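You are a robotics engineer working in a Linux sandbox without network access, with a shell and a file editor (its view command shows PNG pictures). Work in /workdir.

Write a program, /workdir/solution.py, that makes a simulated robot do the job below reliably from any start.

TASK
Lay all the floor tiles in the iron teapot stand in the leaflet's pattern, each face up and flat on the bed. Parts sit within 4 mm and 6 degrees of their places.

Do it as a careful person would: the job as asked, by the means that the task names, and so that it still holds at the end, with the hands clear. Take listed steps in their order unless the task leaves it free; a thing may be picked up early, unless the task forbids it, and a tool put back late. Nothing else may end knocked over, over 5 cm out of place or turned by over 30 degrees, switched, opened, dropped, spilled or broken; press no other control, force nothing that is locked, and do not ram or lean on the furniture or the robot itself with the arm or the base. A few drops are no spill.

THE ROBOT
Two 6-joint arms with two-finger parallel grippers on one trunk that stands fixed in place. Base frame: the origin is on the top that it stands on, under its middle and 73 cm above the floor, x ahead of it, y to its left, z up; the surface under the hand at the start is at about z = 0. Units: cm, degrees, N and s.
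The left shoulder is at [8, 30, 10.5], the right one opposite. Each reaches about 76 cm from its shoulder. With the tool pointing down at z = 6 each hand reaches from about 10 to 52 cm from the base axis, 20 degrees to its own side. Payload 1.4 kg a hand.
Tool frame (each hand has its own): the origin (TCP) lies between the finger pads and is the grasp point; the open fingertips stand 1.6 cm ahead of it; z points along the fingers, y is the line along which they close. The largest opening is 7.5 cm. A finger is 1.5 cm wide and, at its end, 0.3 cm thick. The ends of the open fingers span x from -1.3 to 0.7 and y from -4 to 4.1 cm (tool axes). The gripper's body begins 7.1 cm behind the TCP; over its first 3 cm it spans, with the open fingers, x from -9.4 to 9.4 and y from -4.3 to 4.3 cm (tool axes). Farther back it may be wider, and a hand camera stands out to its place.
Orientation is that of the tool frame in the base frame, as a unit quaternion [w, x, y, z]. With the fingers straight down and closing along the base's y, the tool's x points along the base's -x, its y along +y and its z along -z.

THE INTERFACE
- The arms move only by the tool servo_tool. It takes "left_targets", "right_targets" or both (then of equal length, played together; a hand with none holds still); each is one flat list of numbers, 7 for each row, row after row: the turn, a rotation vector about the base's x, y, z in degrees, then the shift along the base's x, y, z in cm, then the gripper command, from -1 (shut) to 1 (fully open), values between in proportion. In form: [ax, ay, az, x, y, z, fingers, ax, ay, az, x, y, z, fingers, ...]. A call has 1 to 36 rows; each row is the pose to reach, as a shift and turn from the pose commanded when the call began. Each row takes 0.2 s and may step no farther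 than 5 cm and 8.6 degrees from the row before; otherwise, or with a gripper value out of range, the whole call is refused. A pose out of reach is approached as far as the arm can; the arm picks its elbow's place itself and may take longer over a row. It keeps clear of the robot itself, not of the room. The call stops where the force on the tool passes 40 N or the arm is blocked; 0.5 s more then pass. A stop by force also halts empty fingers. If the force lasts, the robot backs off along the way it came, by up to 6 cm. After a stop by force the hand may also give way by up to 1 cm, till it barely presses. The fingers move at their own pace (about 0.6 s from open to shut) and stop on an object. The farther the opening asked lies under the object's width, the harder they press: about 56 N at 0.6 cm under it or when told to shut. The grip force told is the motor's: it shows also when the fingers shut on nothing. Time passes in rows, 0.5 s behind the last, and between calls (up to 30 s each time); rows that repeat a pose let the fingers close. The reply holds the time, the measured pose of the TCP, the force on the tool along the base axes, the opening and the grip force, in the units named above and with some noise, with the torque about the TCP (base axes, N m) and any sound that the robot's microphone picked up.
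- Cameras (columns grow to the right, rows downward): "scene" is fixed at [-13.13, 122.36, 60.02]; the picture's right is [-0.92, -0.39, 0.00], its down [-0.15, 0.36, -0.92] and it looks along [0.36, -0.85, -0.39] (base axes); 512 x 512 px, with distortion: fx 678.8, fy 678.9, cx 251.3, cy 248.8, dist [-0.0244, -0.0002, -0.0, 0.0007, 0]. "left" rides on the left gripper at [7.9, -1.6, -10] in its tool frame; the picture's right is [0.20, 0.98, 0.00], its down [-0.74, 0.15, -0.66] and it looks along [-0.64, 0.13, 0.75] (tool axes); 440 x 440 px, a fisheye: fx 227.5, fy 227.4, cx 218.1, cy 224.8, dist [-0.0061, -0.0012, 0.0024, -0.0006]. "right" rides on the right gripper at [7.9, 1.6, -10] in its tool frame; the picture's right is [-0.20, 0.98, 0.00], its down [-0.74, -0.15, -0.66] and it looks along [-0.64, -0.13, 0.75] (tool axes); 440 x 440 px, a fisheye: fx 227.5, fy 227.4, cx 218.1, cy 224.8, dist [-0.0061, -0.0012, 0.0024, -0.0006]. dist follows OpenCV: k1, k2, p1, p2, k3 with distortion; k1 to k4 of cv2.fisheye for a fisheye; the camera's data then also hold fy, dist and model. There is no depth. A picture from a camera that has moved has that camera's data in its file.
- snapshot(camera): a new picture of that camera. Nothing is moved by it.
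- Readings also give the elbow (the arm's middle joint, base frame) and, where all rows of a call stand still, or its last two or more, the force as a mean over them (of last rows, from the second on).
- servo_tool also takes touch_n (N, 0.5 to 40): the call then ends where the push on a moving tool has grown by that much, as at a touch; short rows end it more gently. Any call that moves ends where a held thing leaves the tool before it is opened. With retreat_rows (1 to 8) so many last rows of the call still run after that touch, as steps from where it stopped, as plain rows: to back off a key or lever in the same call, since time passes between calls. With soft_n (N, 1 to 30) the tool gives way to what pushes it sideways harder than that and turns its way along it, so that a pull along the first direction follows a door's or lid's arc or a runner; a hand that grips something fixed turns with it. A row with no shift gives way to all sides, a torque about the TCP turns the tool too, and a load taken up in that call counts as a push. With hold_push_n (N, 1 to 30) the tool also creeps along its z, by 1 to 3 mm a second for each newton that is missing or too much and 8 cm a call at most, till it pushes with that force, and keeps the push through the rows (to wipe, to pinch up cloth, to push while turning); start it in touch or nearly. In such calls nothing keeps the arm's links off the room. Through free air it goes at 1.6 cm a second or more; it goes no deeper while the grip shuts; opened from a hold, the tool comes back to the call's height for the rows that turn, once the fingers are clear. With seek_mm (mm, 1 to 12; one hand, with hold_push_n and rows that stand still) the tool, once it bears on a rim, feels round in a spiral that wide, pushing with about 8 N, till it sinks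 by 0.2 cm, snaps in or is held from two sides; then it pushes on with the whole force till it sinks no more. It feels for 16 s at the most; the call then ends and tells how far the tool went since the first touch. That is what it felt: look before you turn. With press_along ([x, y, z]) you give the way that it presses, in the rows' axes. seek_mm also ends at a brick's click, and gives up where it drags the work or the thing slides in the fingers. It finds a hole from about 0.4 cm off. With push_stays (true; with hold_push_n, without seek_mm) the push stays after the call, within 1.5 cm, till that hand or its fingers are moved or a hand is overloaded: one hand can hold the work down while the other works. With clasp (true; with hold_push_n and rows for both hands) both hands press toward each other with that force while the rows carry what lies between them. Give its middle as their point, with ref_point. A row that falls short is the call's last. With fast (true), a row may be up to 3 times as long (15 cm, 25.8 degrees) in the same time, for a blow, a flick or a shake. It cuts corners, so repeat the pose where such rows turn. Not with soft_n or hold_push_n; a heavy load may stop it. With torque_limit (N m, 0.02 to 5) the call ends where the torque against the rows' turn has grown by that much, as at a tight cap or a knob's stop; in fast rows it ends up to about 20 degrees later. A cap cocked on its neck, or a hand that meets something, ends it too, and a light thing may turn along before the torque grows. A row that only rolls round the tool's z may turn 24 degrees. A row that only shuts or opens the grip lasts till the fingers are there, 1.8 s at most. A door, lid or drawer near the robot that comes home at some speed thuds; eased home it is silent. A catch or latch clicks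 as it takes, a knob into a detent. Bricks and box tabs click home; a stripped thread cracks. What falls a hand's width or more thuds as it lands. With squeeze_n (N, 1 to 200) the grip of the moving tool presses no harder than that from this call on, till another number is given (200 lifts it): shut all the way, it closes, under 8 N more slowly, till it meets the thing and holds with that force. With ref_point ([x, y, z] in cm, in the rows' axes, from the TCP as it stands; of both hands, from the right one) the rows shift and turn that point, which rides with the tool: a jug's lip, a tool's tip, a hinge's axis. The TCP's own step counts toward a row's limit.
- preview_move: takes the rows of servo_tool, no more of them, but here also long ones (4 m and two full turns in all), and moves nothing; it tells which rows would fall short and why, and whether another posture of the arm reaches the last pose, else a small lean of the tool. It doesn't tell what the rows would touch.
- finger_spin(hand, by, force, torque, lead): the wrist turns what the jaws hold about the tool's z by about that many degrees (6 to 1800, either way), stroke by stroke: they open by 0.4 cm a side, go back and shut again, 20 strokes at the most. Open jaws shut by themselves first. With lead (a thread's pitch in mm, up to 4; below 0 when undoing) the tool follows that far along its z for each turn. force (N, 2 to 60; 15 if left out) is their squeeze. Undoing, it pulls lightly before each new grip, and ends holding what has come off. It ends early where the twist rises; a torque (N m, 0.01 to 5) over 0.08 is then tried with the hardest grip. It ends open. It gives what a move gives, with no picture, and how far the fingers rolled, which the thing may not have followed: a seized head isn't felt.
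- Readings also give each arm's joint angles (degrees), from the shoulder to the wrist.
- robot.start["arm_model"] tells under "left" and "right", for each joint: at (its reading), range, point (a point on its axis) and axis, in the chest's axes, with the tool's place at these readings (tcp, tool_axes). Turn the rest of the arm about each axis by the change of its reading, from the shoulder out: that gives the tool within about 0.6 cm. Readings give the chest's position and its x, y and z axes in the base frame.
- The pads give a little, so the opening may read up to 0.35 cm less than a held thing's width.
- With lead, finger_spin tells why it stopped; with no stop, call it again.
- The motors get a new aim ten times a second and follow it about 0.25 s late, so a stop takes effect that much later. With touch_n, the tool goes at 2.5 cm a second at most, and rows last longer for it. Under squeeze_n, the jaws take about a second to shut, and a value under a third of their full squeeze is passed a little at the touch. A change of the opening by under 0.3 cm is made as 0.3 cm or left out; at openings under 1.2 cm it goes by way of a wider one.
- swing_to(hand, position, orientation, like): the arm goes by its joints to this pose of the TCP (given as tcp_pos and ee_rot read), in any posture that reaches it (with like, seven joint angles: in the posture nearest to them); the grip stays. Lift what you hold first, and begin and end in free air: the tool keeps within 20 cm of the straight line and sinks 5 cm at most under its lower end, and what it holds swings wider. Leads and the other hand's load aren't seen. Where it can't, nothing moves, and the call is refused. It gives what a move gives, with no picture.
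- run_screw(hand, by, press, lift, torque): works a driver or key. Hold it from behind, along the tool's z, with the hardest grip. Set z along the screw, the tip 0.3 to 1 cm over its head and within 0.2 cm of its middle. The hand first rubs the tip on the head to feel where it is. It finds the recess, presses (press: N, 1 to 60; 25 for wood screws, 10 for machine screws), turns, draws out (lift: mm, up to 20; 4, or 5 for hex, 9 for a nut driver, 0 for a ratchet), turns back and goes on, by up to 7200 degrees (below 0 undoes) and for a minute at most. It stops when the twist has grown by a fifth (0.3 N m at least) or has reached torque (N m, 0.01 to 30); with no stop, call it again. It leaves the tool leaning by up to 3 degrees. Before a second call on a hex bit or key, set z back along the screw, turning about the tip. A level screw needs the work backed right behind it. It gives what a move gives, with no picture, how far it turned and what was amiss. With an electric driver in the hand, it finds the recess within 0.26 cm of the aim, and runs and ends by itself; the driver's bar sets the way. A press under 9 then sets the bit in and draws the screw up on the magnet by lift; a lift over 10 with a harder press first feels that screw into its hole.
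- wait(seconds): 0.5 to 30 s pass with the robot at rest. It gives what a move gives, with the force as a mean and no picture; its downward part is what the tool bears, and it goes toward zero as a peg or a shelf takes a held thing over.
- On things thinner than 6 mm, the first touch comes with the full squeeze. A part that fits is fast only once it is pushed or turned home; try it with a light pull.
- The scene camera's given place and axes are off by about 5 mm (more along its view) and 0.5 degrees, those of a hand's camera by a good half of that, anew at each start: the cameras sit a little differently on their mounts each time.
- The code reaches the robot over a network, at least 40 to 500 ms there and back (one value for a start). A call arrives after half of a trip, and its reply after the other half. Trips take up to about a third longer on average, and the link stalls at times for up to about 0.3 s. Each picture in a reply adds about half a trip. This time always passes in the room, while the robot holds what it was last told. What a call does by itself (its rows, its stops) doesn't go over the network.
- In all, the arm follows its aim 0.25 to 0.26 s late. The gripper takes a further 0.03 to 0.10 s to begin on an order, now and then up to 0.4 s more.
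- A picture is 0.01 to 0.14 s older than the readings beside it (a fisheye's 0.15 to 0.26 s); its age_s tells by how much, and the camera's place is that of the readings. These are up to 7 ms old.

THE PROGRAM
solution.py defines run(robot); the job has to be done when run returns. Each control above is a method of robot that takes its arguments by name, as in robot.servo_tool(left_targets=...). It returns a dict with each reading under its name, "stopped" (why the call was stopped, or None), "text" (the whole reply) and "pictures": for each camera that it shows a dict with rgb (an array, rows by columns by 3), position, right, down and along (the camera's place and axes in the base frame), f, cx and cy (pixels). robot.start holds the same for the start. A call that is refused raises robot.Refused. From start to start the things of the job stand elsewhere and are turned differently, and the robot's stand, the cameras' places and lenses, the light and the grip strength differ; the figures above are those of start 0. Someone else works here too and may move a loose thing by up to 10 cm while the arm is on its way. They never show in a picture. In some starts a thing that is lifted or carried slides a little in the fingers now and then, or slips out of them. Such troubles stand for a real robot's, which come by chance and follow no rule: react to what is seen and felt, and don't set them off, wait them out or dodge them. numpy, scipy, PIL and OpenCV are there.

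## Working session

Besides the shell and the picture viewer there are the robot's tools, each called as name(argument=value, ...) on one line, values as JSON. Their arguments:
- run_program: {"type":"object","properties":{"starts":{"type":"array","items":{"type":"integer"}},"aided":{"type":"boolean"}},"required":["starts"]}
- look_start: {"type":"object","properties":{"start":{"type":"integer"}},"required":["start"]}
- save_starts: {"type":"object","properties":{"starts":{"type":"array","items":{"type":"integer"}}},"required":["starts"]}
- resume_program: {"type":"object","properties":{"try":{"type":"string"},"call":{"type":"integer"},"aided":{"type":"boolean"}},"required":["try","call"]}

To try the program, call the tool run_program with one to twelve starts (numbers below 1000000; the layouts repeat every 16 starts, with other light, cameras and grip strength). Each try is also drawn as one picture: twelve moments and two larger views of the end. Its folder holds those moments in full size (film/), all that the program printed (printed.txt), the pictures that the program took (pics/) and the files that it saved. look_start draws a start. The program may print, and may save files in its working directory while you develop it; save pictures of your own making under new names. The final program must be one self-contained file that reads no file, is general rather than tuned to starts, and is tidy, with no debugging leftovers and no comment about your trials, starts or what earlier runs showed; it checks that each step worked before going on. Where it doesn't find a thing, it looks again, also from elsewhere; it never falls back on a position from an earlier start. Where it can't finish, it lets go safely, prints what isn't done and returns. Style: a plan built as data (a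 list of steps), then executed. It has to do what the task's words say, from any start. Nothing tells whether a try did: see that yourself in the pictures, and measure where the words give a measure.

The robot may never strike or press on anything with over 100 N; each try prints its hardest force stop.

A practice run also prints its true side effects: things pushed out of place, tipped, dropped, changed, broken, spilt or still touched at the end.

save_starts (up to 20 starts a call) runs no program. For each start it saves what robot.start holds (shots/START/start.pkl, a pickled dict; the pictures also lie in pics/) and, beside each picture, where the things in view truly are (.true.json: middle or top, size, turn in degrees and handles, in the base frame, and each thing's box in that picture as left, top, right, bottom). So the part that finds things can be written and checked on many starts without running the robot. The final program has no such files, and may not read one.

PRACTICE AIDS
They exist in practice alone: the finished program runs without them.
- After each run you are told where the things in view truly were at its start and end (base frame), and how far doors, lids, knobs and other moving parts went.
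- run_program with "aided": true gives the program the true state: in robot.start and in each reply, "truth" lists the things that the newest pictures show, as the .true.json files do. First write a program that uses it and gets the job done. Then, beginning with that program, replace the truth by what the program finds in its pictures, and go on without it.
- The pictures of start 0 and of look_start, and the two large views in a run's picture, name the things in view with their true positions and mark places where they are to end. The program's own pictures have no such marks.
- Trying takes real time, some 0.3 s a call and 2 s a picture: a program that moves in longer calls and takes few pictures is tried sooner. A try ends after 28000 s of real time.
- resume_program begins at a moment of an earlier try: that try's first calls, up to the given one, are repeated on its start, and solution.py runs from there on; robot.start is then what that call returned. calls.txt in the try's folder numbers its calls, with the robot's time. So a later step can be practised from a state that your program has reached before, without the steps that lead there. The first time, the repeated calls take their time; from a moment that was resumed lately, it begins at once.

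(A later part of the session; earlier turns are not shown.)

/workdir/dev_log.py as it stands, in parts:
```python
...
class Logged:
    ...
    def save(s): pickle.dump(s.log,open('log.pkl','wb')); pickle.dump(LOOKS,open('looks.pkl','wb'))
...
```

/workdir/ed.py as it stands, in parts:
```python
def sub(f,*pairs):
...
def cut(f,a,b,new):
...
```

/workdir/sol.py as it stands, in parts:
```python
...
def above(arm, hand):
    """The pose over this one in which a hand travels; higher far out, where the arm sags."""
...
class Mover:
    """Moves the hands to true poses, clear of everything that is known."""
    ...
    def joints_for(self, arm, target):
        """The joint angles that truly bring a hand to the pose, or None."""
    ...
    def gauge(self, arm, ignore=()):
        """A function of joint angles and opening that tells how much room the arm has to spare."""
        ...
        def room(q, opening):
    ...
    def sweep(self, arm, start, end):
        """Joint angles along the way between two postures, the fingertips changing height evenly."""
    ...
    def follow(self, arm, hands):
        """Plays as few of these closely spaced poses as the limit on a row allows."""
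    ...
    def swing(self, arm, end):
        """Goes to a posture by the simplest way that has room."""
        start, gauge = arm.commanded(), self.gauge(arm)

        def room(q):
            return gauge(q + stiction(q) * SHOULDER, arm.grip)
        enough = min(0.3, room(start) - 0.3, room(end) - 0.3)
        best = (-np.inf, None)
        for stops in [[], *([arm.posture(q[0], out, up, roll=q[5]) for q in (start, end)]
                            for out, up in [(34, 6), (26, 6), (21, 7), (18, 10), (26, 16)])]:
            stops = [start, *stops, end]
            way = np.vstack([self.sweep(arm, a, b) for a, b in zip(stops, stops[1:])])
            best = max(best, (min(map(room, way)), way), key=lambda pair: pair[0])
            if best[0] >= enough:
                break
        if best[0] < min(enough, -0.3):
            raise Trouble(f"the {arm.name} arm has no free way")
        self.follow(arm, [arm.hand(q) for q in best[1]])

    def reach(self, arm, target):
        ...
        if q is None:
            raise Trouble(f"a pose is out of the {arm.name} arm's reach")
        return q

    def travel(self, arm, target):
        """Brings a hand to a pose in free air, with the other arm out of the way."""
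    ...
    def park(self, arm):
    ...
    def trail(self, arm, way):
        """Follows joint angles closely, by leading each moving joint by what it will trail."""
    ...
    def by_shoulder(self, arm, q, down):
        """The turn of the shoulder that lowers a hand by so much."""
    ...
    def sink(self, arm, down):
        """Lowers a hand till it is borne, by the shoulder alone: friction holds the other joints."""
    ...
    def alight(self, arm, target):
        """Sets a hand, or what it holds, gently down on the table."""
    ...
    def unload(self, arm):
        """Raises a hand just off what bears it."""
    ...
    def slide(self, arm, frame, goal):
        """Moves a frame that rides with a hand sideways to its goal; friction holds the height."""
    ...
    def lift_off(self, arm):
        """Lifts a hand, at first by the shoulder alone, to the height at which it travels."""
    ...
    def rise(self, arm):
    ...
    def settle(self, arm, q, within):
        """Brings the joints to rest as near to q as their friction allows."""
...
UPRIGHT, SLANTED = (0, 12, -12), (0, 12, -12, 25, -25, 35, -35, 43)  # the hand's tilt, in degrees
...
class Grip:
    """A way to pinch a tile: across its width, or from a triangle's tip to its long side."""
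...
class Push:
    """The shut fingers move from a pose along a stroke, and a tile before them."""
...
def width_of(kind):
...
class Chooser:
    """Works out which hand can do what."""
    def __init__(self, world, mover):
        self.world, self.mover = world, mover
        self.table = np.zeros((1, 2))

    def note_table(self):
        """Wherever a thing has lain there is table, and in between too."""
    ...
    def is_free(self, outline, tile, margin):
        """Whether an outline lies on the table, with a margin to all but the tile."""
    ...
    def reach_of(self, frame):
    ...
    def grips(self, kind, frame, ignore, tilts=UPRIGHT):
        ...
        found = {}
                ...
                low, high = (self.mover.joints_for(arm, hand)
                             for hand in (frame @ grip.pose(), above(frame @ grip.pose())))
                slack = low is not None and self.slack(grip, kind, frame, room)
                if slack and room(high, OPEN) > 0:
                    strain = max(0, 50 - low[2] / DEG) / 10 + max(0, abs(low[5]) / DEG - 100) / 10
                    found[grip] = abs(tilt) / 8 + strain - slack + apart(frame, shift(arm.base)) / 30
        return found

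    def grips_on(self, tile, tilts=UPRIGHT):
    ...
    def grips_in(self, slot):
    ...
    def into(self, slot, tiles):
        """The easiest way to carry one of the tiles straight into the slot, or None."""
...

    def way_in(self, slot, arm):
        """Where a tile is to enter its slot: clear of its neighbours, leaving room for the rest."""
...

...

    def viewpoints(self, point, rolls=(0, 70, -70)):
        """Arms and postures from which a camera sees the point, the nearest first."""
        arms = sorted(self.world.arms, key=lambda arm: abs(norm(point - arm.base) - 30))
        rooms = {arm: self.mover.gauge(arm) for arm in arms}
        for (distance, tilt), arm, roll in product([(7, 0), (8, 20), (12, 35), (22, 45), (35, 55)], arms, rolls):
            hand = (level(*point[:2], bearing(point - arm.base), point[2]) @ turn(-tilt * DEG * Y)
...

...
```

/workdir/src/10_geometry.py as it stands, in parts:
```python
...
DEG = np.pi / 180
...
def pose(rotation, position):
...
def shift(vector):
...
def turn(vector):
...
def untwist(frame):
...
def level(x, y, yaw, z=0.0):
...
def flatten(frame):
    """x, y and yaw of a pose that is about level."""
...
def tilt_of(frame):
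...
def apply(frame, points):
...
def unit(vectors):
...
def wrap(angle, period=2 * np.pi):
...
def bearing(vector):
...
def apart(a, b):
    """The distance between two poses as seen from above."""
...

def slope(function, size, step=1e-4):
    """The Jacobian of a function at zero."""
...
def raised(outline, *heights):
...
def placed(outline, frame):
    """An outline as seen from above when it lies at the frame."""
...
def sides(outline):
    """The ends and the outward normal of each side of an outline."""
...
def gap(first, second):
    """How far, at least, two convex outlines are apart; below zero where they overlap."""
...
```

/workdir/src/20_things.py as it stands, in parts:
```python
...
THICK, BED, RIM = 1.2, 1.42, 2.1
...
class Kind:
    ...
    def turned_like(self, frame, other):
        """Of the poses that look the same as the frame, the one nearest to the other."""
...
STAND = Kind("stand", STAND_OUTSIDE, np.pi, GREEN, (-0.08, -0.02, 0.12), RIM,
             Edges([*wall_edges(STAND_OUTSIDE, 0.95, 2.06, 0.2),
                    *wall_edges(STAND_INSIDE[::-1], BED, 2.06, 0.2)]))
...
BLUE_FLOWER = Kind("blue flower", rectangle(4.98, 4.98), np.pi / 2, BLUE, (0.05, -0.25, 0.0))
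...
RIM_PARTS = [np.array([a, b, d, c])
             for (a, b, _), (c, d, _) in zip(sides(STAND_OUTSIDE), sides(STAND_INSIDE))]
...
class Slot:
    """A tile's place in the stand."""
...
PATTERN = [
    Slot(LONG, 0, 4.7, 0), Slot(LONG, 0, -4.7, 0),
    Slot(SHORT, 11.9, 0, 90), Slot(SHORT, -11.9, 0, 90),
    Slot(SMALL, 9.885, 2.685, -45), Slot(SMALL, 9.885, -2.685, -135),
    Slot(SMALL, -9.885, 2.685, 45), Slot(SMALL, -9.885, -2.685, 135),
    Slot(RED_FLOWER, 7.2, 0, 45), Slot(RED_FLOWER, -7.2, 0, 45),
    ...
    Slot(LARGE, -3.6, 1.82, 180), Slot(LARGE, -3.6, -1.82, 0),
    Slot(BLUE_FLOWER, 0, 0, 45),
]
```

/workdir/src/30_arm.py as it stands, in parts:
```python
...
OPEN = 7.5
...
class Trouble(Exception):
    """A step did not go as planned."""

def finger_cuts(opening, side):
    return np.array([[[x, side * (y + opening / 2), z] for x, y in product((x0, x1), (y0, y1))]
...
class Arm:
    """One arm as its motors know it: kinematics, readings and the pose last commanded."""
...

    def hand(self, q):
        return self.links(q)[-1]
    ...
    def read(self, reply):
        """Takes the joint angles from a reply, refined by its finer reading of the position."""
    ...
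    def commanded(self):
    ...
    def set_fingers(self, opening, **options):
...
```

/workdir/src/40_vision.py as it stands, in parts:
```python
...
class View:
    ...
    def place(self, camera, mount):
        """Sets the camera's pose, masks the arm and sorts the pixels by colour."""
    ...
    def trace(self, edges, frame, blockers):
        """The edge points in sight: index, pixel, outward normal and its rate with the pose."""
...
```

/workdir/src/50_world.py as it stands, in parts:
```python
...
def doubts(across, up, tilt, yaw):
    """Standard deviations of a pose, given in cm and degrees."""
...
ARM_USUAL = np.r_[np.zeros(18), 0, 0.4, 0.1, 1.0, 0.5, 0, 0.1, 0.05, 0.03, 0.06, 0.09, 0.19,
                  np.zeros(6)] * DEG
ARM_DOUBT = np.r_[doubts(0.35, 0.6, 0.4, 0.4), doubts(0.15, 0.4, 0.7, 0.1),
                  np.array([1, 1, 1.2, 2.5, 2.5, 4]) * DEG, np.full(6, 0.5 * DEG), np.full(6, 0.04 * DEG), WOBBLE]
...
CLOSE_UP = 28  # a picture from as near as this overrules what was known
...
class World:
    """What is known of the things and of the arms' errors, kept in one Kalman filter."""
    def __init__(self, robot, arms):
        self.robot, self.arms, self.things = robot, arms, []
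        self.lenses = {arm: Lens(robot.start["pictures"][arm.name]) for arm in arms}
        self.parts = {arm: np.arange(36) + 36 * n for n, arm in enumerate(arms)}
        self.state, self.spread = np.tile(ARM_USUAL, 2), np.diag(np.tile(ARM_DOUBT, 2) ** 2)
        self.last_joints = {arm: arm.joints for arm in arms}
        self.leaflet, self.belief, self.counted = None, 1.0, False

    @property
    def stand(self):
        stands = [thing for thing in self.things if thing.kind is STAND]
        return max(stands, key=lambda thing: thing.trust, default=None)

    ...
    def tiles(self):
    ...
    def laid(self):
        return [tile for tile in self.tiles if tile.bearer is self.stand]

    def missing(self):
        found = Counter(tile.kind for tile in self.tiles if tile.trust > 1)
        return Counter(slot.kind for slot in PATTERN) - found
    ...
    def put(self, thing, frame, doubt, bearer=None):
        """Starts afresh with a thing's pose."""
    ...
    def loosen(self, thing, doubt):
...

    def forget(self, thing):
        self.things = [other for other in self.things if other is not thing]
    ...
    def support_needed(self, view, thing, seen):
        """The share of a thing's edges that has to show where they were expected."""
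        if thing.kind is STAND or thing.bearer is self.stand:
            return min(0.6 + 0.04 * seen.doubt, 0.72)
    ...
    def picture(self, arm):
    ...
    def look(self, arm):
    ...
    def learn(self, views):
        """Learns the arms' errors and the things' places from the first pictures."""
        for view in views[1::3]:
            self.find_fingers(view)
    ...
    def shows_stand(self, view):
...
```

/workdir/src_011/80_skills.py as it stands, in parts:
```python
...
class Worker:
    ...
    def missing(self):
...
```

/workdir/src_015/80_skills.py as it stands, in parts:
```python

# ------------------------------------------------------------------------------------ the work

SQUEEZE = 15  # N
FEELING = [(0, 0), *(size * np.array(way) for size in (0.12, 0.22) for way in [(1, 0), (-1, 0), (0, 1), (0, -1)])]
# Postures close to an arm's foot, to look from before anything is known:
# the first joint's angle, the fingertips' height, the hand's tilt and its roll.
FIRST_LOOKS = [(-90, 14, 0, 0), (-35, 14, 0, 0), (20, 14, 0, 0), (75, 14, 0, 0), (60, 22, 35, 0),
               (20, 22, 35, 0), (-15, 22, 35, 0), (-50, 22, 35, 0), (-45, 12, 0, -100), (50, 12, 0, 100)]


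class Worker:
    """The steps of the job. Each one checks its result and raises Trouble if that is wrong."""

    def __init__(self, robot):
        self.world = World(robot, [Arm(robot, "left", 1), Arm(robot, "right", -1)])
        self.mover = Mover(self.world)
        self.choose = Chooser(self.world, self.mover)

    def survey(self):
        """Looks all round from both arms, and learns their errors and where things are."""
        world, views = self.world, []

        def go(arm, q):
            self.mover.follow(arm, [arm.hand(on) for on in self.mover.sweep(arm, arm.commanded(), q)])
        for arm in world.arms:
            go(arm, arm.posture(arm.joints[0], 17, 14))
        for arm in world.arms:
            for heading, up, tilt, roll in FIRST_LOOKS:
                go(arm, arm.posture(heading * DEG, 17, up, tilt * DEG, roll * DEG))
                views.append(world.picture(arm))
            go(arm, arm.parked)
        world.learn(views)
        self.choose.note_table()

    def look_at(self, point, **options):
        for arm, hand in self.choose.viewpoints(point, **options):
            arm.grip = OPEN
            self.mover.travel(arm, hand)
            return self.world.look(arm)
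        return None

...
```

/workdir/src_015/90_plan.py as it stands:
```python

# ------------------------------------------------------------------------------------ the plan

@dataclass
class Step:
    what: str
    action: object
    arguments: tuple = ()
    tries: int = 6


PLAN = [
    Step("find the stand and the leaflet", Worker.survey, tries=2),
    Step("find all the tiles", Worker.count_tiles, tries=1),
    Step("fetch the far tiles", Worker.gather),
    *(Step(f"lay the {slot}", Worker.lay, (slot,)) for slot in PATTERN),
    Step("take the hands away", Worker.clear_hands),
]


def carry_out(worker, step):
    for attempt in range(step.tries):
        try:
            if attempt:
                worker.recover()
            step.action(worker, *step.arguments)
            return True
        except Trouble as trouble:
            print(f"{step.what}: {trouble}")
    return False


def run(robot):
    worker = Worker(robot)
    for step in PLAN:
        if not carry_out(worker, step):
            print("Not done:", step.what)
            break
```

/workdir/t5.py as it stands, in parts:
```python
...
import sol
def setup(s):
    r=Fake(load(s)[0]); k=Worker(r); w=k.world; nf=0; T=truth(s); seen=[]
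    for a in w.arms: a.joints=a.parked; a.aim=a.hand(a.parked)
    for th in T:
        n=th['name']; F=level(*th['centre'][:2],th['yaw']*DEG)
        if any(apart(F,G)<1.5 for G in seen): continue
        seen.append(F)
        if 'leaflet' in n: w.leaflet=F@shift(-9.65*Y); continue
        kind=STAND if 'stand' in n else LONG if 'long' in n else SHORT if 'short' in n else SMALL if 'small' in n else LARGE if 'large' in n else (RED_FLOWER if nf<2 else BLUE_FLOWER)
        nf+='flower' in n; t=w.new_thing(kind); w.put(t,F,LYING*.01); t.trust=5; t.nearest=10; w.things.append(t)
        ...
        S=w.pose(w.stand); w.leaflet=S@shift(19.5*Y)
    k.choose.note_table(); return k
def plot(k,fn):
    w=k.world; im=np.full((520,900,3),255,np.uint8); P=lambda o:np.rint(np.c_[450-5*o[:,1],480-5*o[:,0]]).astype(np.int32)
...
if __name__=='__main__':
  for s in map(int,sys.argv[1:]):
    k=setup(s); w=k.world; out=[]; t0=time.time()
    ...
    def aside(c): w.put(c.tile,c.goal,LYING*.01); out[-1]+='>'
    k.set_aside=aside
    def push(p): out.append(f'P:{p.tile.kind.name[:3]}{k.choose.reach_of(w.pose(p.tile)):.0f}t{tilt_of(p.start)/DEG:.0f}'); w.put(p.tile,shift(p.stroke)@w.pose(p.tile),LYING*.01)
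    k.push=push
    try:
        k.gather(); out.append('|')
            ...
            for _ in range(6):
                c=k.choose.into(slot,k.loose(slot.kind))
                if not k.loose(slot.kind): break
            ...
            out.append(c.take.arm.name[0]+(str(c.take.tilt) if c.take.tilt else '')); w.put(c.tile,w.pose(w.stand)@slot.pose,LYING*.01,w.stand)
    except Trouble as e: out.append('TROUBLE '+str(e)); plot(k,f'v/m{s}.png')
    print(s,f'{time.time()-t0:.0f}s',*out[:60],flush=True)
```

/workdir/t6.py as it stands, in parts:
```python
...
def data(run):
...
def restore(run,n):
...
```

```bash
cd /workdir && cat > e1.py <<'E'
from ed import *
sub(50,'if thing.kind is STAND or thing.bearer is self.stand:','if thing.kind is STAND or thing in self.laid:',
'''if tile.bearer is self.stand]
''','''if isinstance(tile.bearer, Thing)]

    def held(self, arm):
        return next((tile for tile in self.tiles if tile.bearer is arm), None)

    def loose(self, kind=None):
        return [tile for tile in self.tiles
                if not tile.bearer and tile.trust > 1 and kind in (None, tile.kind)]
''')
sub(70,'''        self.table = np.zeros((1, 2))
''','''        self.table, self.failures = np.zeros((1, 2)), Counter()
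''','above(frame @ grip.pose())','above(arm, frame @ grip.pose())',
'''abs(low[5]) / DEG - 100) / 10
''','''abs(low[5]) / DEG - 100) / 10
                    strain += 2 * self.failures[kind, grip]
''')
cut(70,'    def way_in(','    def viewpoints','''    def nudge(self, tile, goal):
        """A push on a free side of a laid tile that takes it toward its goal, or None."""
        pairs = zip(sides(self.world.outline(tile)), sides(placed(tile.kind.outline, goal)))
        options = [((a + b - c - d) @ normal[:2] / 2, (a + b) / 2, normal)
                   for (a, b, normal), (c, d, _) in pairs]
        rooms = {arm: self.mover.gauge(arm) for arm in self.nearest_arms(goal[:3, 3])}
        for proud, middle, normal in sorted(options, key=lambda option: -option[0]):
            for tilt, arm, side in product(UPRIGHT, rooms, (90, -90)):
                start = (level(*middle + 0.8 * normal[:2], bearing(normal) + side * DEG, BED + 0.4)
                         @ turn(tilt * DEG * Y))
                if proud > -0.05 and all(rooms[arm](self.mover.joints_for(arm, hand), 0) > 0
                                         for hand in (start, above(arm, start))):
                    return Push(tile, arm, start, -(0.45 + proud) * normal)
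        return None

    def way_in(self, slot):
        """Where a tile is to enter its slot, clear of its neighbours."""
        world = self.world
        stand, outline = world.pose(world.stand), placed(slot.kind.outline, slot.aim)
        others = [placed(tile.kind.outline, inv(stand) @ world.pose(tile)) for tile in world.laid]
        others = [other for other in others + RIM_PARTS if gap(outline, other) < 0.9]

        def cost(offset):
            tight = [max(0.0, 0.27 - gap(outline + offset, other)) for other in others]
            return 6 * norm(tight) ** 2 + norm(offset) ** 2
        best = minimize(cost, np.zeros(2), method="Powell", options={"xtol": 0.01}).x
        return stand @ shift([*best.clip(-0.6, 0.6), slot.mouth - BED]) @ slot.aim

    def nearest_arms(self, point):
        return sorted(self.world.arms, key=lambda arm: abs(norm(point - arm.base) - 30))

''')
sub(70,'''        arms = sorted(self.world.arms, key=lambda arm: abs(norm(point - arm.base) - 30))
        rooms = {arm: self.mover.gauge(arm) for arm in arms}
''','''        rooms = {arm: self.mover.gauge(arm) for arm in self.nearest_arms(point)}
''','point, rolls=(0, 70, -70))','point)','], arms, rolls):','], rooms, (0, 70, -70)):')
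open('src/80_skills.py','w').write('''
# ------------------------------------------------------------------------------------ the work

SQUEEZE = 15  # N
FEELING = 0.13 * np.array([0 * X, X, -X, Y, -Y])
# Postures close to an arm's foot, to look from before anything is known:
# the first joint's angle, the fingertips' height, the hand's tilt and its roll.
FIRST_LOOKS = [(-90, 14, 0, 0), (-35, 14, 0, 0), (20, 14, 0, 0), (75, 14, 0, 0), (60, 22, 35, 0),
               (20, 22, 35, 0), (-15, 22, 35, 0), (-50, 22, 35, 0), (-45, 12, 0, -100), (50, 12, 0, 100)]


class Worker:
    """The steps of the job. Each one checks its result and raises Trouble if that is wrong."""

    def __init__(self, robot):
        self.world = World(robot, [Arm(robot, "left", 1), Arm(robot, "right", -1)])
        self.mover = Mover(self.world)
        self.choose = Chooser(self.world, self.mover)
        self.surveys = 0

    # Finding things

    def survey(self):
        """Looks all round from both arms, and learns their errors and where things are."""
        world, mover, views = self.world, self.mover, []
        askew, self.surveys = 12 * ((self.surveys + 1) % 3 - 1), self.surveys + 1

        def go(arm, q):
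            mover.follow(arm, [arm.hand(on) for on in mover.sweep(arm, arm.commanded(), q)])
        for arm in world.arms:
            if world.stand:
                mover.park(arm)
            go(arm, arm.posture(arm.joints[0], 17, 14))
            mover.settle(arm, arm.commanded(), 0.2)
        for arm in world.arms:
            for heading, up, tilt, roll in FIRST_LOOKS:
                go(arm, arm.posture(heading * DEG, 17, up, tilt * DEG, (roll + askew) * DEG))
                views.append(world.picture(arm))
            go(arm, arm.parked)
        world.learn(views)
        self.count_tiles()

    def looks(self, point, count):
        """Pictures of a point, each from another side."""
        for arm, hand in islice(self.choose.viewpoints(point), count):
            try:
                self.mover.travel(arm, hand)
            except NoWay:
                continue
            if arm.grip < OPEN and not self.world.held(arm):
                arm.set_fingers(OPEN)
            yield self.world.look(arm)

    def confirm(self, tile):
        """Looks at a tile from close by, and forgets it if it isn't there."""
        point = self.world.pose(tile)[:3, 3] + THICK * Z
        for view in self.looks(point, 4 if tile.bearer else 2):
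            if tile.seen_in is view or tile not in self.world.things:
                return
        self.world.forget(tile)

    def find_stand(self):
        world = self.world
        if not any(map(world.shows_stand, self.looks(world.pose(world.stand)[:3, 3], 20))):
            raise Trouble("the stand isn't to be seen")

    def count_tiles(self, lost_at=None):
        """Makes sure of doubtful tiles, and looks for the missing ones, at last all round the stand."""
        world, stand = self.world, self.world.pose(self.world.stand)
        places = [(apply(stand @ level(0, 0, n * np.pi / 4), out * X), 1)
                  for out in (22, 40) for n in range(8)]
        places = places if lost_at is None else [(lost_at, 6), *places]
        views = (view for place in places for view in self.looks(*place))
        while True:
            for tile in sorted(world.tiles, key=lambda tile: (tile.trust > 2, -tile.nearest)):
                if world.is_doubtful(tile):
                    self.confirm(tile)
            if not world.missing():
                break
            if not next(views, None):
                raise Trouble("not found: " + ", ".join(kind.name for kind in world.missing()))
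        if not world.counted:
            world.counted = True
            self.choose.note_table()

    # Fetching

    def gather(self):
        """Brings the tiles that lie beyond an upright grip's reach nearer, the nearest first."""
        world, choose = self.world, self.choose

        def distance(tile):
            return choose.reach_of(world.pose(tile))
        for _ in range(50):
            far = sorted((tile for tile in world.loose()
                          if distance(tile) > 42 and not choose.grips_on(tile)), key=distance)
            if not far:
                return
            if far[0].nearest > CLOSE_UP + 8:
                self.confirm(far[0])
                far[0].nearest = CLOSE_UP
            else:
                self.make_handy(far, PATTERN)
            self.count_tiles(world.pose(far[0])[:3, 3])
        raise Trouble("some tiles are still out of reach")

    def make_handy(self, tiles, slots):
        """Moves one of the tiles to where it is better placed for one of the slots."""
        for tile in tiles:
            takes = self.choose.grips_on(tile, SLANTED)
            wanted = {grip: cost for slot in slots if slot.kind is tile.kind
                      for grip, cost in self.choose.grips_in(slot).items()}
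            carry = self.choose.aside(tile, takes, wanted) or self.choose.aside(tile, takes)
            if carry:
                self.take(tile, carry.take)
                return self.set_aside(carry)
        for tile in tiles:
            push = self.choose.push(tile)
            if push:
                return self.push(push)
        self.confirm(tiles[0])
        raise Trouble(f"no hand can get at a {tiles[0].kind.name}")

    def arrive(self, arm, hand, tile):
        """Travels to over a pose and makes sure of the tile there; tells how far off that lies."""
        world, expected = self.world, self.world.pose(tile)
        self.mover.travel(arm, above(arm, hand))
        if world.look(arm) is not tile.seen_in:
            tile.trust = 1
            raise Trouble(f"a {tile.kind.name} isn't to be seen where it lay")
        if not is_near(world.pose(tile), expected, 1.0, 10):
            raise Trouble(f"a {tile.kind.name} doesn't lie as it was last seen")
        return shift((world.pose(tile) - expected)[:3, 3])

    def push(self, push):
        """Draws the shut fingertips along the table, and a tile before them."""
        world, mover, arm, tile = self.world, self.mover, push.arm, push.tile
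        arm.set_fingers(0, squeeze_n=SQUEEZE)
        start = self.arrive(arm, push.start, tile) @ push.start
        press = 0.2 + 1.4 * np.sin(tilt_of(start)) ** 4
        way = [mover.reach(arm, shift(part * push.stroke - press * Z) @ start)
               for part in np.linspace(0.05, 1, 24) ** 1.5]
        mover.alight(arm, start)
        mover.trail(arm, way)
        mover.lift_off(arm)
        pushed = shift(push.stroke - 1.3 * unit(push.stroke)) @ world.pose(tile)
        world.put(tile, level(*flatten(pushed)), doubts(1.5, 0.005, 0.02, 20))
        self.confirm(tile)

    def take(self, tile, grip):
        """Pinches a tile by its upper edge, measures how it sits in the fingers and lifts it."""
        world, mover, arm, width = self.world, self.mover, grip.arm, width_of(tile.kind)
        self.choose.failures[tile.kind, grip] += 1
        arm.grip = OPEN
        self.arrive(arm, world.pose(tile) @ grip.pose(), tile)
        slack = self.choose.slack(grip, tile.kind, world.pose(tile), mover.gauge(arm, [tile]))
        if not slack:
            raise Trouble(f"no room for the fingers at a {tile.kind.name}")
        arm.set_fingers(width + slack)
        if grip.tilt in UPRIGHT:
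            mover.settle(arm, mover.reach(arm, world.pose(tile) @ grip.pose()), 0.07)
        else:
            mover.alight(arm, world.pose(tile) @ grip.pose())
        arm.set_fingers(0, squeeze_n=SQUEEZE)
        world.loosen(tile, doubts(0.12, 0, 0, 1.5))
        if abs(arm.opening - width) > 0.3 or world.look(arm) is not tile.seen_in:
            raise Trouble(f"the fingers missed a {tile.kind.name}")
        world.put(tile, world.pose(tile), doubts(0.02, 0.02, 0.3, 0.3), arm)
        mover.lift_off(arm)
        self.choose.failures[tile.kind, grip] -= 1

    def hand_for(self, tile, goal):
        """The pose of the hand that puts the held tile at the goal."""
        return goal @ inv(self.world.pose(tile)) @ self.world.hand(tile.bearer)

    def let_go(self, tile, bearer=None):
        """Leaves the held tile on the table or in the stand, and looks how it lies."""
        world, arm = self.world, tile.bearer
        lying = level(*flatten(world.pose(tile)), BED if bearer else 0.0)
        world.put(tile, lying, doubts(0.15, 0.01, 0.05, 2), bearer)
        arm.set_fingers(arm.opening + 0.7)
        self.mover.lift_off(arm)
        arm.set_fingers(OPEN)
        if world.look(arm) is not tile.seen_in:
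            self.confirm(tile)
        if tile not in world.things:
            raise Trouble(f"a {tile.kind.name} doesn't lie where it was set down")

    def set_aside(self, carry):
        tile, arm = carry.tile, carry.take.arm
        self.mover.travel(arm, above(arm, carry.goal @ carry.leave.pose()))
        self.world.look(arm)
        if not self.choose.is_free(placed(tile.kind.outline, carry.goal), tile, 0.5):
            raise Trouble(f"the spot for a {tile.kind.name} is taken")
        self.mover.alight(arm, self.hand_for(tile, tile.kind.turned_like(carry.goal, self.world.pose(tile))))
        self.let_go(tile)

    # Laying

    def lay(self, slot):
        """Puts a tile into the slot unless one is there, and sets it right."""
        world = self.world
        if not world.tile_in(slot):
            self.make_room(slot)
            self.bring(slot)
        for _ in range(3):
            if not world.lies_right(slot, 0.29, 4.5):
                self.nudge(slot)
        if not world.lies_right(slot, 0.4, 6):
            raise Trouble(f"the {slot} doesn't lie right")

    def make_room(self, slot):
        """Pushes back the laid tiles that crowd a slot."""
        for other in PATTERN:
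            tile, entry = self.world.tile_in(other), placed(slot.kind.outline, self.choose.way_in(slot))
            if tile and gap(entry, self.world.outline(tile)) < 0.05:
                self.nudge(other)

    def bring(self, slot):
        world, kind = self.world, slot.kind
        for _ in range(8):
            if kind in world.missing():
                raise Trouble(f"a {kind.name} has gone from its place")
            carry = self.choose.into(slot, world.loose(kind))
            if carry:
                break
            self.make_handy(world.loose(kind), [slot])
        else:
            raise Trouble(f"no grip brings a {kind.name} into its place")
        tile, arm = carry.tile, carry.take.arm
        self.take(tile, carry.take)
        self.mover.travel(arm, above(arm, world.pose(world.stand) @ slot.pose @ carry.leave.pose()))
        self.check_hold(tile)
        self.insert(tile, slot)
        self.centre(tile, slot)
        self.let_go(tile, world.stand)

    def check_hold(self, tile):
        """Looks at the tile in the fingers and at the stand under it."""
        world = self.world
        view = world.look(tile.bearer)
        slip = world.state[tile.part]
        if tile.seen_in is not view or norm(slip[:3]) > 0.35 or norm(slip[3:]) > 4 * DEG:
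            raise Trouble(f"a {tile.kind.name} has slipped in the fingers")
        if not world.shows_stand(view):
            raise Trouble("the stand isn't where it was")

    def hover(self, tile, goal, height):
        """Settles the held tile where the shoulder alone will lower it to its goal."""
        mover, arm = self.mover, tile.bearer

        def posture():
            low = mover.reach(arm, self.hand_for(tile, goal()))
            return low - mover.by_shoulder(arm, low, height)
        for _ in range(3):
            mover.settle(arm, posture(), 0.05)
            self.check_hold(tile)
            miss = untwist(inv(arm.hand(posture())) @ arm.hand(arm.joints))
            if max(norm(miss[:2]), abs(miss[5]) * tile.kind.radius) < 0.07:
                return

    def insert(self, tile, slot):
        """Lowers the held tile into its slot, feeling round for the way in if it catches."""
        world, mover, arm = self.world, self.mover, tile.bearer
        height = BED + THICK + 0.65 - slot.mouth

        def mouth():
            return slot.kind.turned_like(self.choose.way_in(slot), world.pose(tile))
        self.hover(tile, mouth, height)
        mover.sink(arm, height + 0.3)
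        for offset in FEELING:
            if self.depth_in(tile, slot) > 0.25:
                break
            mover.unload(arm)
            self.check_hold(tile)
            mover.slide(arm, world.pose(tile), mouth() @ shift(offset))
            mover.sink(arm, 0.5)
        world.stir()
        self.check_hold(tile)
        if self.depth_in(tile, slot) < 0.2 or apart(world.pose(tile), mouth()) > 1:
            raise Trouble("it doesn't go in")

    def depth_in(self, tile, slot):
        """How far the highest corner of the held tile's underside is below the slot's mouth."""
        return slot.mouth - apply(self.world.pose(tile), raised(tile.kind.outline, 0))[:, 2].max()

    def centre(self, tile, slot):
        """Slides the held tile, just clear of what bore it, to its exact place."""
        world, mover, arm = self.world, self.mover, tile.bearer
        mover.unload(arm)
        for _ in range(2):
            mover.slide(arm, world.pose(tile), world.goal(tile, slot.aim))
            self.check_hold(tile)
            if apart(world.pose(tile), world.goal(tile, slot.aim)) < 0.09:
                break
        if self.depth_in(tile, slot) < 0.1:
            mover.sink(arm, 0.2)
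        if self.depth_in(tile, slot) < 0.1:
            raise Trouble("it doesn't go in")
        world.stir()

    def nudge(self, slot):
        """Pushes a laid tile toward its place with the shut fingertips, if they find room."""
        world, mover, tile = self.world, self.mover, self.world.tile_in(slot)
        push = tile and self.choose.nudge(tile, world.goal(tile, slot.aim))
        if push:
            arm = push.arm
            arm.set_fingers(0, squeeze_n=SQUEEZE)
            start = self.arrive(arm, push.start, tile) @ push.start
            q = mover.reach(arm, start)
            mover.settle(arm, q - mover.by_shoulder(arm, q, 1.7), 0.07)
            mover.sink(arm, 1.7)
            mover.unload(arm)
            mover.slide(arm, world.hand(arm), level(*flatten(shift(push.stroke) @ push.start)))
            mover.lift_off(arm)
            arm.set_fingers(OPEN)
            world.stir()
            world.loosen(tile, doubts(0.2, 0, 0, 3))
            if world.look(arm) is not tile.seen_in:
                self.confirm(tile)

    def inspect(self):
        """Looks at every tile in the stand once more, and sets right what isn't."""
        last_seen = {tile: tile.seen_in for tile in self.world.laid}
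        for tile, view in last_seen.items():
            if tile.seen_in is view:
                self.confirm(tile)
        for slot in PATTERN:
            self.lay(slot)

    # After trouble

    def recover(self):
        """Frees the hands, finds the stand and the tiles again and picks up those that have fallen."""
        world = self.world
        if world.counted:
            busy = max(world.arms, key=lambda arm: norm(arm.joints - arm.parked))
            lost_at = world.hand(busy)[:3, 3] * [1, 1, 0] + THICK * Z
            self.raise_hands()
            self.find_stand()
            self.empty_hands()
            self.count_tiles(lost_at)
            for tile in world.loose():
                if world.pose(tile)[2, 3] > 0.15:
                    self.make_handy([tile], PATTERN)

    def raise_hands(self):
        for arm in self.world.arms:
            tile = self.world.held(arm)
            if tile:
                arm.set_fingers(0)
                if arm.opening < 1:
                    self.world.forget(tile)
            elif arm.opening > arm.grip + 0.5:
                arm.set_fingers(arm.opening + 0.7)
            self.mover.rise(arm)

    def empty_hands(self):
        for arm in self.world.arms:
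            tile = self.world.held(arm)
            if tile:
                hand = self.hand_for(tile, np.eye(4))
                grip = Grip(arm, round(flatten(hand)[2] / (90 * DEG)) % 4 * 90,
                            round(np.arcsin(hand[2, 0]) / DEG))
                carry = self.choose.aside(tile, {grip: 0})
                if carry:
                    self.set_aside(carry)
                else:
                    self.mover.sink(arm, 2)
                    self.let_go(tile)

    def clear_hands(self):
        self.raise_hands()
        self.empty_hands()
        for arm in self.world.arms:
            self.mover.park(arm)

''')
open('src/90_plan.py','w').write('''
# ------------------------------------------------------------------------------------ the plan

@dataclass
class Step:
    what: str
    action: object
    arguments: tuple = ()
    tries: int = 10


PLAN = [
    Step("find the stand, the leaflet and the tiles", Worker.survey, tries=3),
    Step("fetch the far tiles", Worker.gather, tries=20),
    *(Step(f"lay the {slot}", Worker.lay, (slot,)) for slot in PATTERN),
    Step("check the whole pattern", Worker.inspect, tries=4),
]
LAST_STEP = Step("take the hands away", Worker.clear_hands, tries=3)


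def carry_out(worker, step):
    for attempt in range(step.tries):
        try:
            if attempt and step is not LAST_STEP:
                worker.recover()
            step.action(worker, *step.arguments)
            return True
        except Exception as trouble:  # whatever it is, the hands have to end up safe
            print(f"{step.what}: {trouble}")
    return False


def run(robot):
    worker = Worker(robot)
    for number, step in enumerate(PLAN):
        if not carry_out(worker, step):
            print("Not done:", "; ".join(left.what for left in PLAN[number:]))
            break
    if not carry_out(worker, LAST_STEP):
        print("Not done:", LAST_STEP.what)
''')
sub(10,'''def slope(''','''def is_near(a, b, distance, degrees):
    return apart(a, b) < distance and abs(flatten(inv(a) @ b)[2]) < degrees * DEG


def slope(''')
sub(30,'''def finger_cuts''','''class NoWay(Trouble):
    """A move was not begun, for want of reach or room."""


def finger_cuts''')
sub(60,'Trouble(f"the {arm.name} arm has no','NoWay(f"the {arm.name} arm has no','Trouble(f"a pose is','NoWay(f"a pose is')
sub(20,'''    Slot(BLUE_FLOWER, 0, 0, 45),
]
''','''    Slot(BLUE_FLOWER, 0, 0, 45),
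]
NEEDED = Counter(slot.kind for slot in PATTERN)
''')
cut(50,'        found = Counter(','    def hand(','''        return NEEDED - Counter(tile.kind for tile in self.tiles if tile.trust > 1)

    def is_doubtful(self, tile):
        surplus = sum(other.kind is tile.kind for other in self.tiles) > NEEDED[tile.kind]
        return tile in self.things and (tile.trust < 3 or (surplus and not tile.bearer))

    def goal(self, tile, place):
        """The pose of a tile at a place in the stand."""
        return tile.kind.turned_like(self.pose(self.stand) @ place, self.pose(tile))

    def tile_in(self, slot):
        return next((tile for tile in self.laid if tile.kind is slot.kind
                     and apart(self.pose(tile), self.goal(tile, slot.pose)) < 1.8), None)

    def lies_right(self, slot, distance, degrees):
        tile = self.tile_in(slot)
        return tile and is_near(self.pose(tile), self.goal(tile, slot.pose), distance, degrees)

''')
sub(50,'''    def forget(''','''    def stir(self):
        """Allows for the stand and the laid tiles having been touched."""
        self.loosen(self.stand, doubts(0.02, 0, 0, 0.07))
        for tile in self.laid:
            self.loosen(tile, doubts(0.06, 0, 0, 3 / tile.kind.radius))

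    def forget(''',
'''        self.robot, self.arms, self.things = robot, arms, []
''','''        self.robot, self.arms = robot, arms
''','''        self.state, self.spread = np.tile(ARM_USUAL, 2), np.diag(np.tile(ARM_DOUBT, 2) ** 2)
        self.last_joints = {arm: arm.joints for arm in arms}
        self.leaflet, self.belief, self.counted = None, 1.0, False
''','''        self.last_joints = {arm: arm.joints for arm in arms}
        self.start_afresh()

    def start_afresh(self):
        self.state, self.spread = np.tile(ARM_USUAL, 2), np.diag(np.tile(ARM_DOUBT, 2) ** 2)
        self.things, self.leaflet, self.belief, self.counted = [], None, 1.0, False
''','''        for view in views[1::3]:''','''        self.start_afresh()
        for view in views[1::3]:''')
E
python e1.py && cat > dev_run.py <<'E'
import traceback,sys
np.set_printoptions(precision=2,suppress=True,linewidth=200)
def six(T): return untwist(T)/[1,1,1,DEG,DEG,DEG]
TRACE=[]
_print=print
def note(*a): TRACE.append(f'{ROBOT.n:4d} '+' '.join(str(x) for x in a))
def print(*a):
    note('!!',*a); _print(ROBOT.n,' '.join(map(str,a))[:130])
    if sys.exc_info()[1] and not isinstance(sys.exc_info()[1],Trouble): note('TB',traceback.format_exc())
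def _desc(w,t): return f'{t.kind.name} {flatten(w.pose(t))/[1,1,DEG]}'
def _err(w,t,F=None):
    S=inv(w.pose(w.stand))@(w.pose(t) if F is None else F); s=min([s for s in PATTERN if s.kind is t.kind],key=lambda s:apart(s.pose,S))
    return np.r_[(S-s.aim)[:3,3],tilt_of(S)/DEG,wrap(flatten(inv(s.pose)@S)[2],t.kind.period)/DEG]
def _hook(cls,name,before=None,after=None):
    f=getattr(cls,name)
    def g(s,*a,**k):
        if before: note(name,before(s,*a))
        r=f(s,*a,**k)
        if after: note('  '+name,after(s,r,*a))
        return r
    setattr(cls,name,g)
_hook(Worker,'take',lambda s,t,g:f'{_desc(s.world,t)} {g.arm.name} {g.degrees} {g.tilt}',lambda s,r,t,g:f'{six(g.pose()@inv(s.hand_for(t,np.eye(4))))} open {g.arm.opening}')
_hook(Worker,'push',lambda s,p:f'{_desc(s.world,p.tile)} {p.arm.name} tilt {tilt_of(p.start)/DEG:.0f} {p.stroke}')
_hook(Worker,'set_aside',lambda s,c:flatten(c.goal)/[1,1,DEG])
_hook(Worker,'confirm',lambda s,t:_desc(s.world,t),lambda s,r,t:_desc(s.world,t) if t in s.world.things else 'GONE')
_hook(Worker,'check_hold',None,lambda s,r,t:f'{_err(s.world,t)} slip {s.world.state[t.part]/[1,1,1,DEG,DEG,DEG]}')
_hook(Worker,'let_go',None,lambda s,r,t,b=None:f'{_err(s.world,t) if b else ""}')
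_in=lambda s,q: _err(s.world,s.world.tile_in(q)) if s.world.tile_in(q) else None
_hook(Worker,'nudge',lambda s,q:f'{q.kind.name} {_in(s,q)}',lambda s,r,q:_in(s,q))
def _held(m,a): return [f'{_err(m.world,t)} lag {(a.commanded()-a.joints)/DEG}' for t in m.world.tiles if t.bearer is a]
for _n in ('slide','sink','unload'): _hook(Mover,_n,None,lambda s,r,a,*b:_held(s,a))
_hook(Worker,'hover',None,lambda s,r,t,g,h:f'goal {_err(s.world,t,g())}')
_hook(Worker,'inspect',None,lambda s,r:' '.join('%.1f,%.1f,%.1f'%tuple(_in(s,q)[[0,1,4]]*[10,10,1]) for q in PATTERN))
_hook(World,'learn',None,lambda s,r,v:f'{len(s.things)} leaflet {s.leaflet_score:.2f} '+'; '.join(_desc(s,t)+str(t.trust) for t in s.things))
_run=run
def run(robot):
    global ROBOT
    ROBOT=Logged(robot)
    try: _run(ROBOT)
    finally:
        _print('real',round(time.time()-ROBOT.t0),'cpu',round(time.process_time())); open('trace.txt','w').write('\n'.join(TRACE)+'\n'); ROBOT.save()
E
python - <<'E'
from ed import *
sub('t6.py',"k.choose.note_table()","k.choose.note_table(); w.counted=True")
s=open('t5.py').read(); i=s.index('def setup'); j=s.index('def plot')
s=s[:i].replace('from t1','from t6')+'''def setup(s):
    run=s.replace('/','_start'); T=[l.split() for l in open(f'runs/{run}/trace.txt')]
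    n0=min(int(t[0]) for t in T if t[1] in('take','push')); n=min(m for m in data(run)[1] if m>n0)
    k,w,v=restore(run,n)
    for t in w.things: t.nearest=10
    w.things=[t for t in w.things if t.trust>1]
    for t in w.things: t.trust=5
    return k
'''+s[j:]
s=s.replace("map(int,sys.argv[1:])","sys.argv[1:]").replace("f'v/m{s}.png'","f'v/m{s[4:]}.png'").replace("    k.push=push\n","    k.push=push; k.confirm=k.count_tiles=lambda *a:None\n").replace("k.loose(","w.loose(").replace("shift(p.stroke)@","shift(p.stroke-1.2*unit(p.stroke))@")
open('t5.py','w').write(s)
E
./build.sh dev_log.py dev_run.py; (python t5.py 015/{2,3,4,5,0,8} > /tmp/a 2>&1 & python t5.py 015/{17,7,14,13,10,11} > /tmp/b 2>&1; wait); cat /tmp/a /tmp/b
```

```text
015/2 6s lar52l25> sma53l-25> P:blu64t45 P:blu60t35 blu56l35> P:red72t62 P:red69t58 P:red65t45 red61l43> TROUBLE no hand can get at a small triangle
015/3 3s sho55r35> lar57r35> P:sma61t35 P:sma57t35 sma53r25> TROUBLE no hand can get at a small triangle
015/4 10s lar51r25> sho53r-25> P:lar68t52 P:lar65t35 P:lar66t45 P:lar67t52 P:lar66t35 P:lar66t45 P:lar63t45 P:lar59t35 lar55r35> | r r r r r r r r-12 r red36l-12> r r r r lar10l-25> r r
015/5 3s P:sho58t35 sho54r35> P:sma61t35 sma58r35> | r r-12 r r r r r r r-12 r r r12 r12 r
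015/0 3s | l l l r-12 l sma34l0> l r r l r l12 l r lar42r0> r l
015/8 2s sho55r25> lar55l-35> | r lon15r-25> r r r r r r r12 r r-12 r r r r r
015/17 9s P:blu59t35 blu55l35> P:sho59t35 sho55l-25> P:sma66t45 sma62l43> P:lar72t62 P:lar69t52 P:lar65t45 P:lar61t35 P:lar57t35 lar54l-25> | l l l l l l l l12 l red21r0> l l l l12 lar26r-12> l l
015/7 9s P:lar53t20 P:sma56t35 P:sma53t20 P:sma49t20 P:sho57t35 sho53r-25> P:red65t45 P:red61t45 red58r35> | r r r r r r r r r r r r-12 r12 lar31l12> r r
015/14 6s P:sma57t35 sma53l25> P:red67t52 red64l43> P:sho69t58 P:sho66t45 P:sho62t35 P:sho58t35 sho54l35> | l l l l l l r12 sma35r0> r12 l l-12 l l l-12 l12 l
015/13 3s lar53r25> lon53r-25> sma53r25> sma57r35> red60r43> | r r r r l12 r12 r r r r r r r r r
015/10 3s P:lar55t20 P:lar51t20 | r r r r r r sma11r-25> r r12 r r r r r r12 r
015/11 5s | r r r sho48l12> r r r-12 sma13l-25> r sma40l0> r r r r r lar32l0> r lar43l0> r r
```

```bash
cd /workdir && wc -l src/*.py && cat build.sh
```

```text
  151 src/10_geometry.py
  112 src/20_things.py
  148 src/30_arm.py
  240 src/40_vision.py
  426 src/50_world.py
  205 src/60_motion.py
  211 src/70_choices.py
  377 src/80_skills.py
   40 src/90_plan.py
 1910 total
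#!/bin/bash
# ./build.sh [dev files...]: sol.py = program only; solution.py = program + dev files
cd /workdir; cat src/*.py > sol.py; cat sol.py "$@" > solution.py; python -m py_compile solution.py
```

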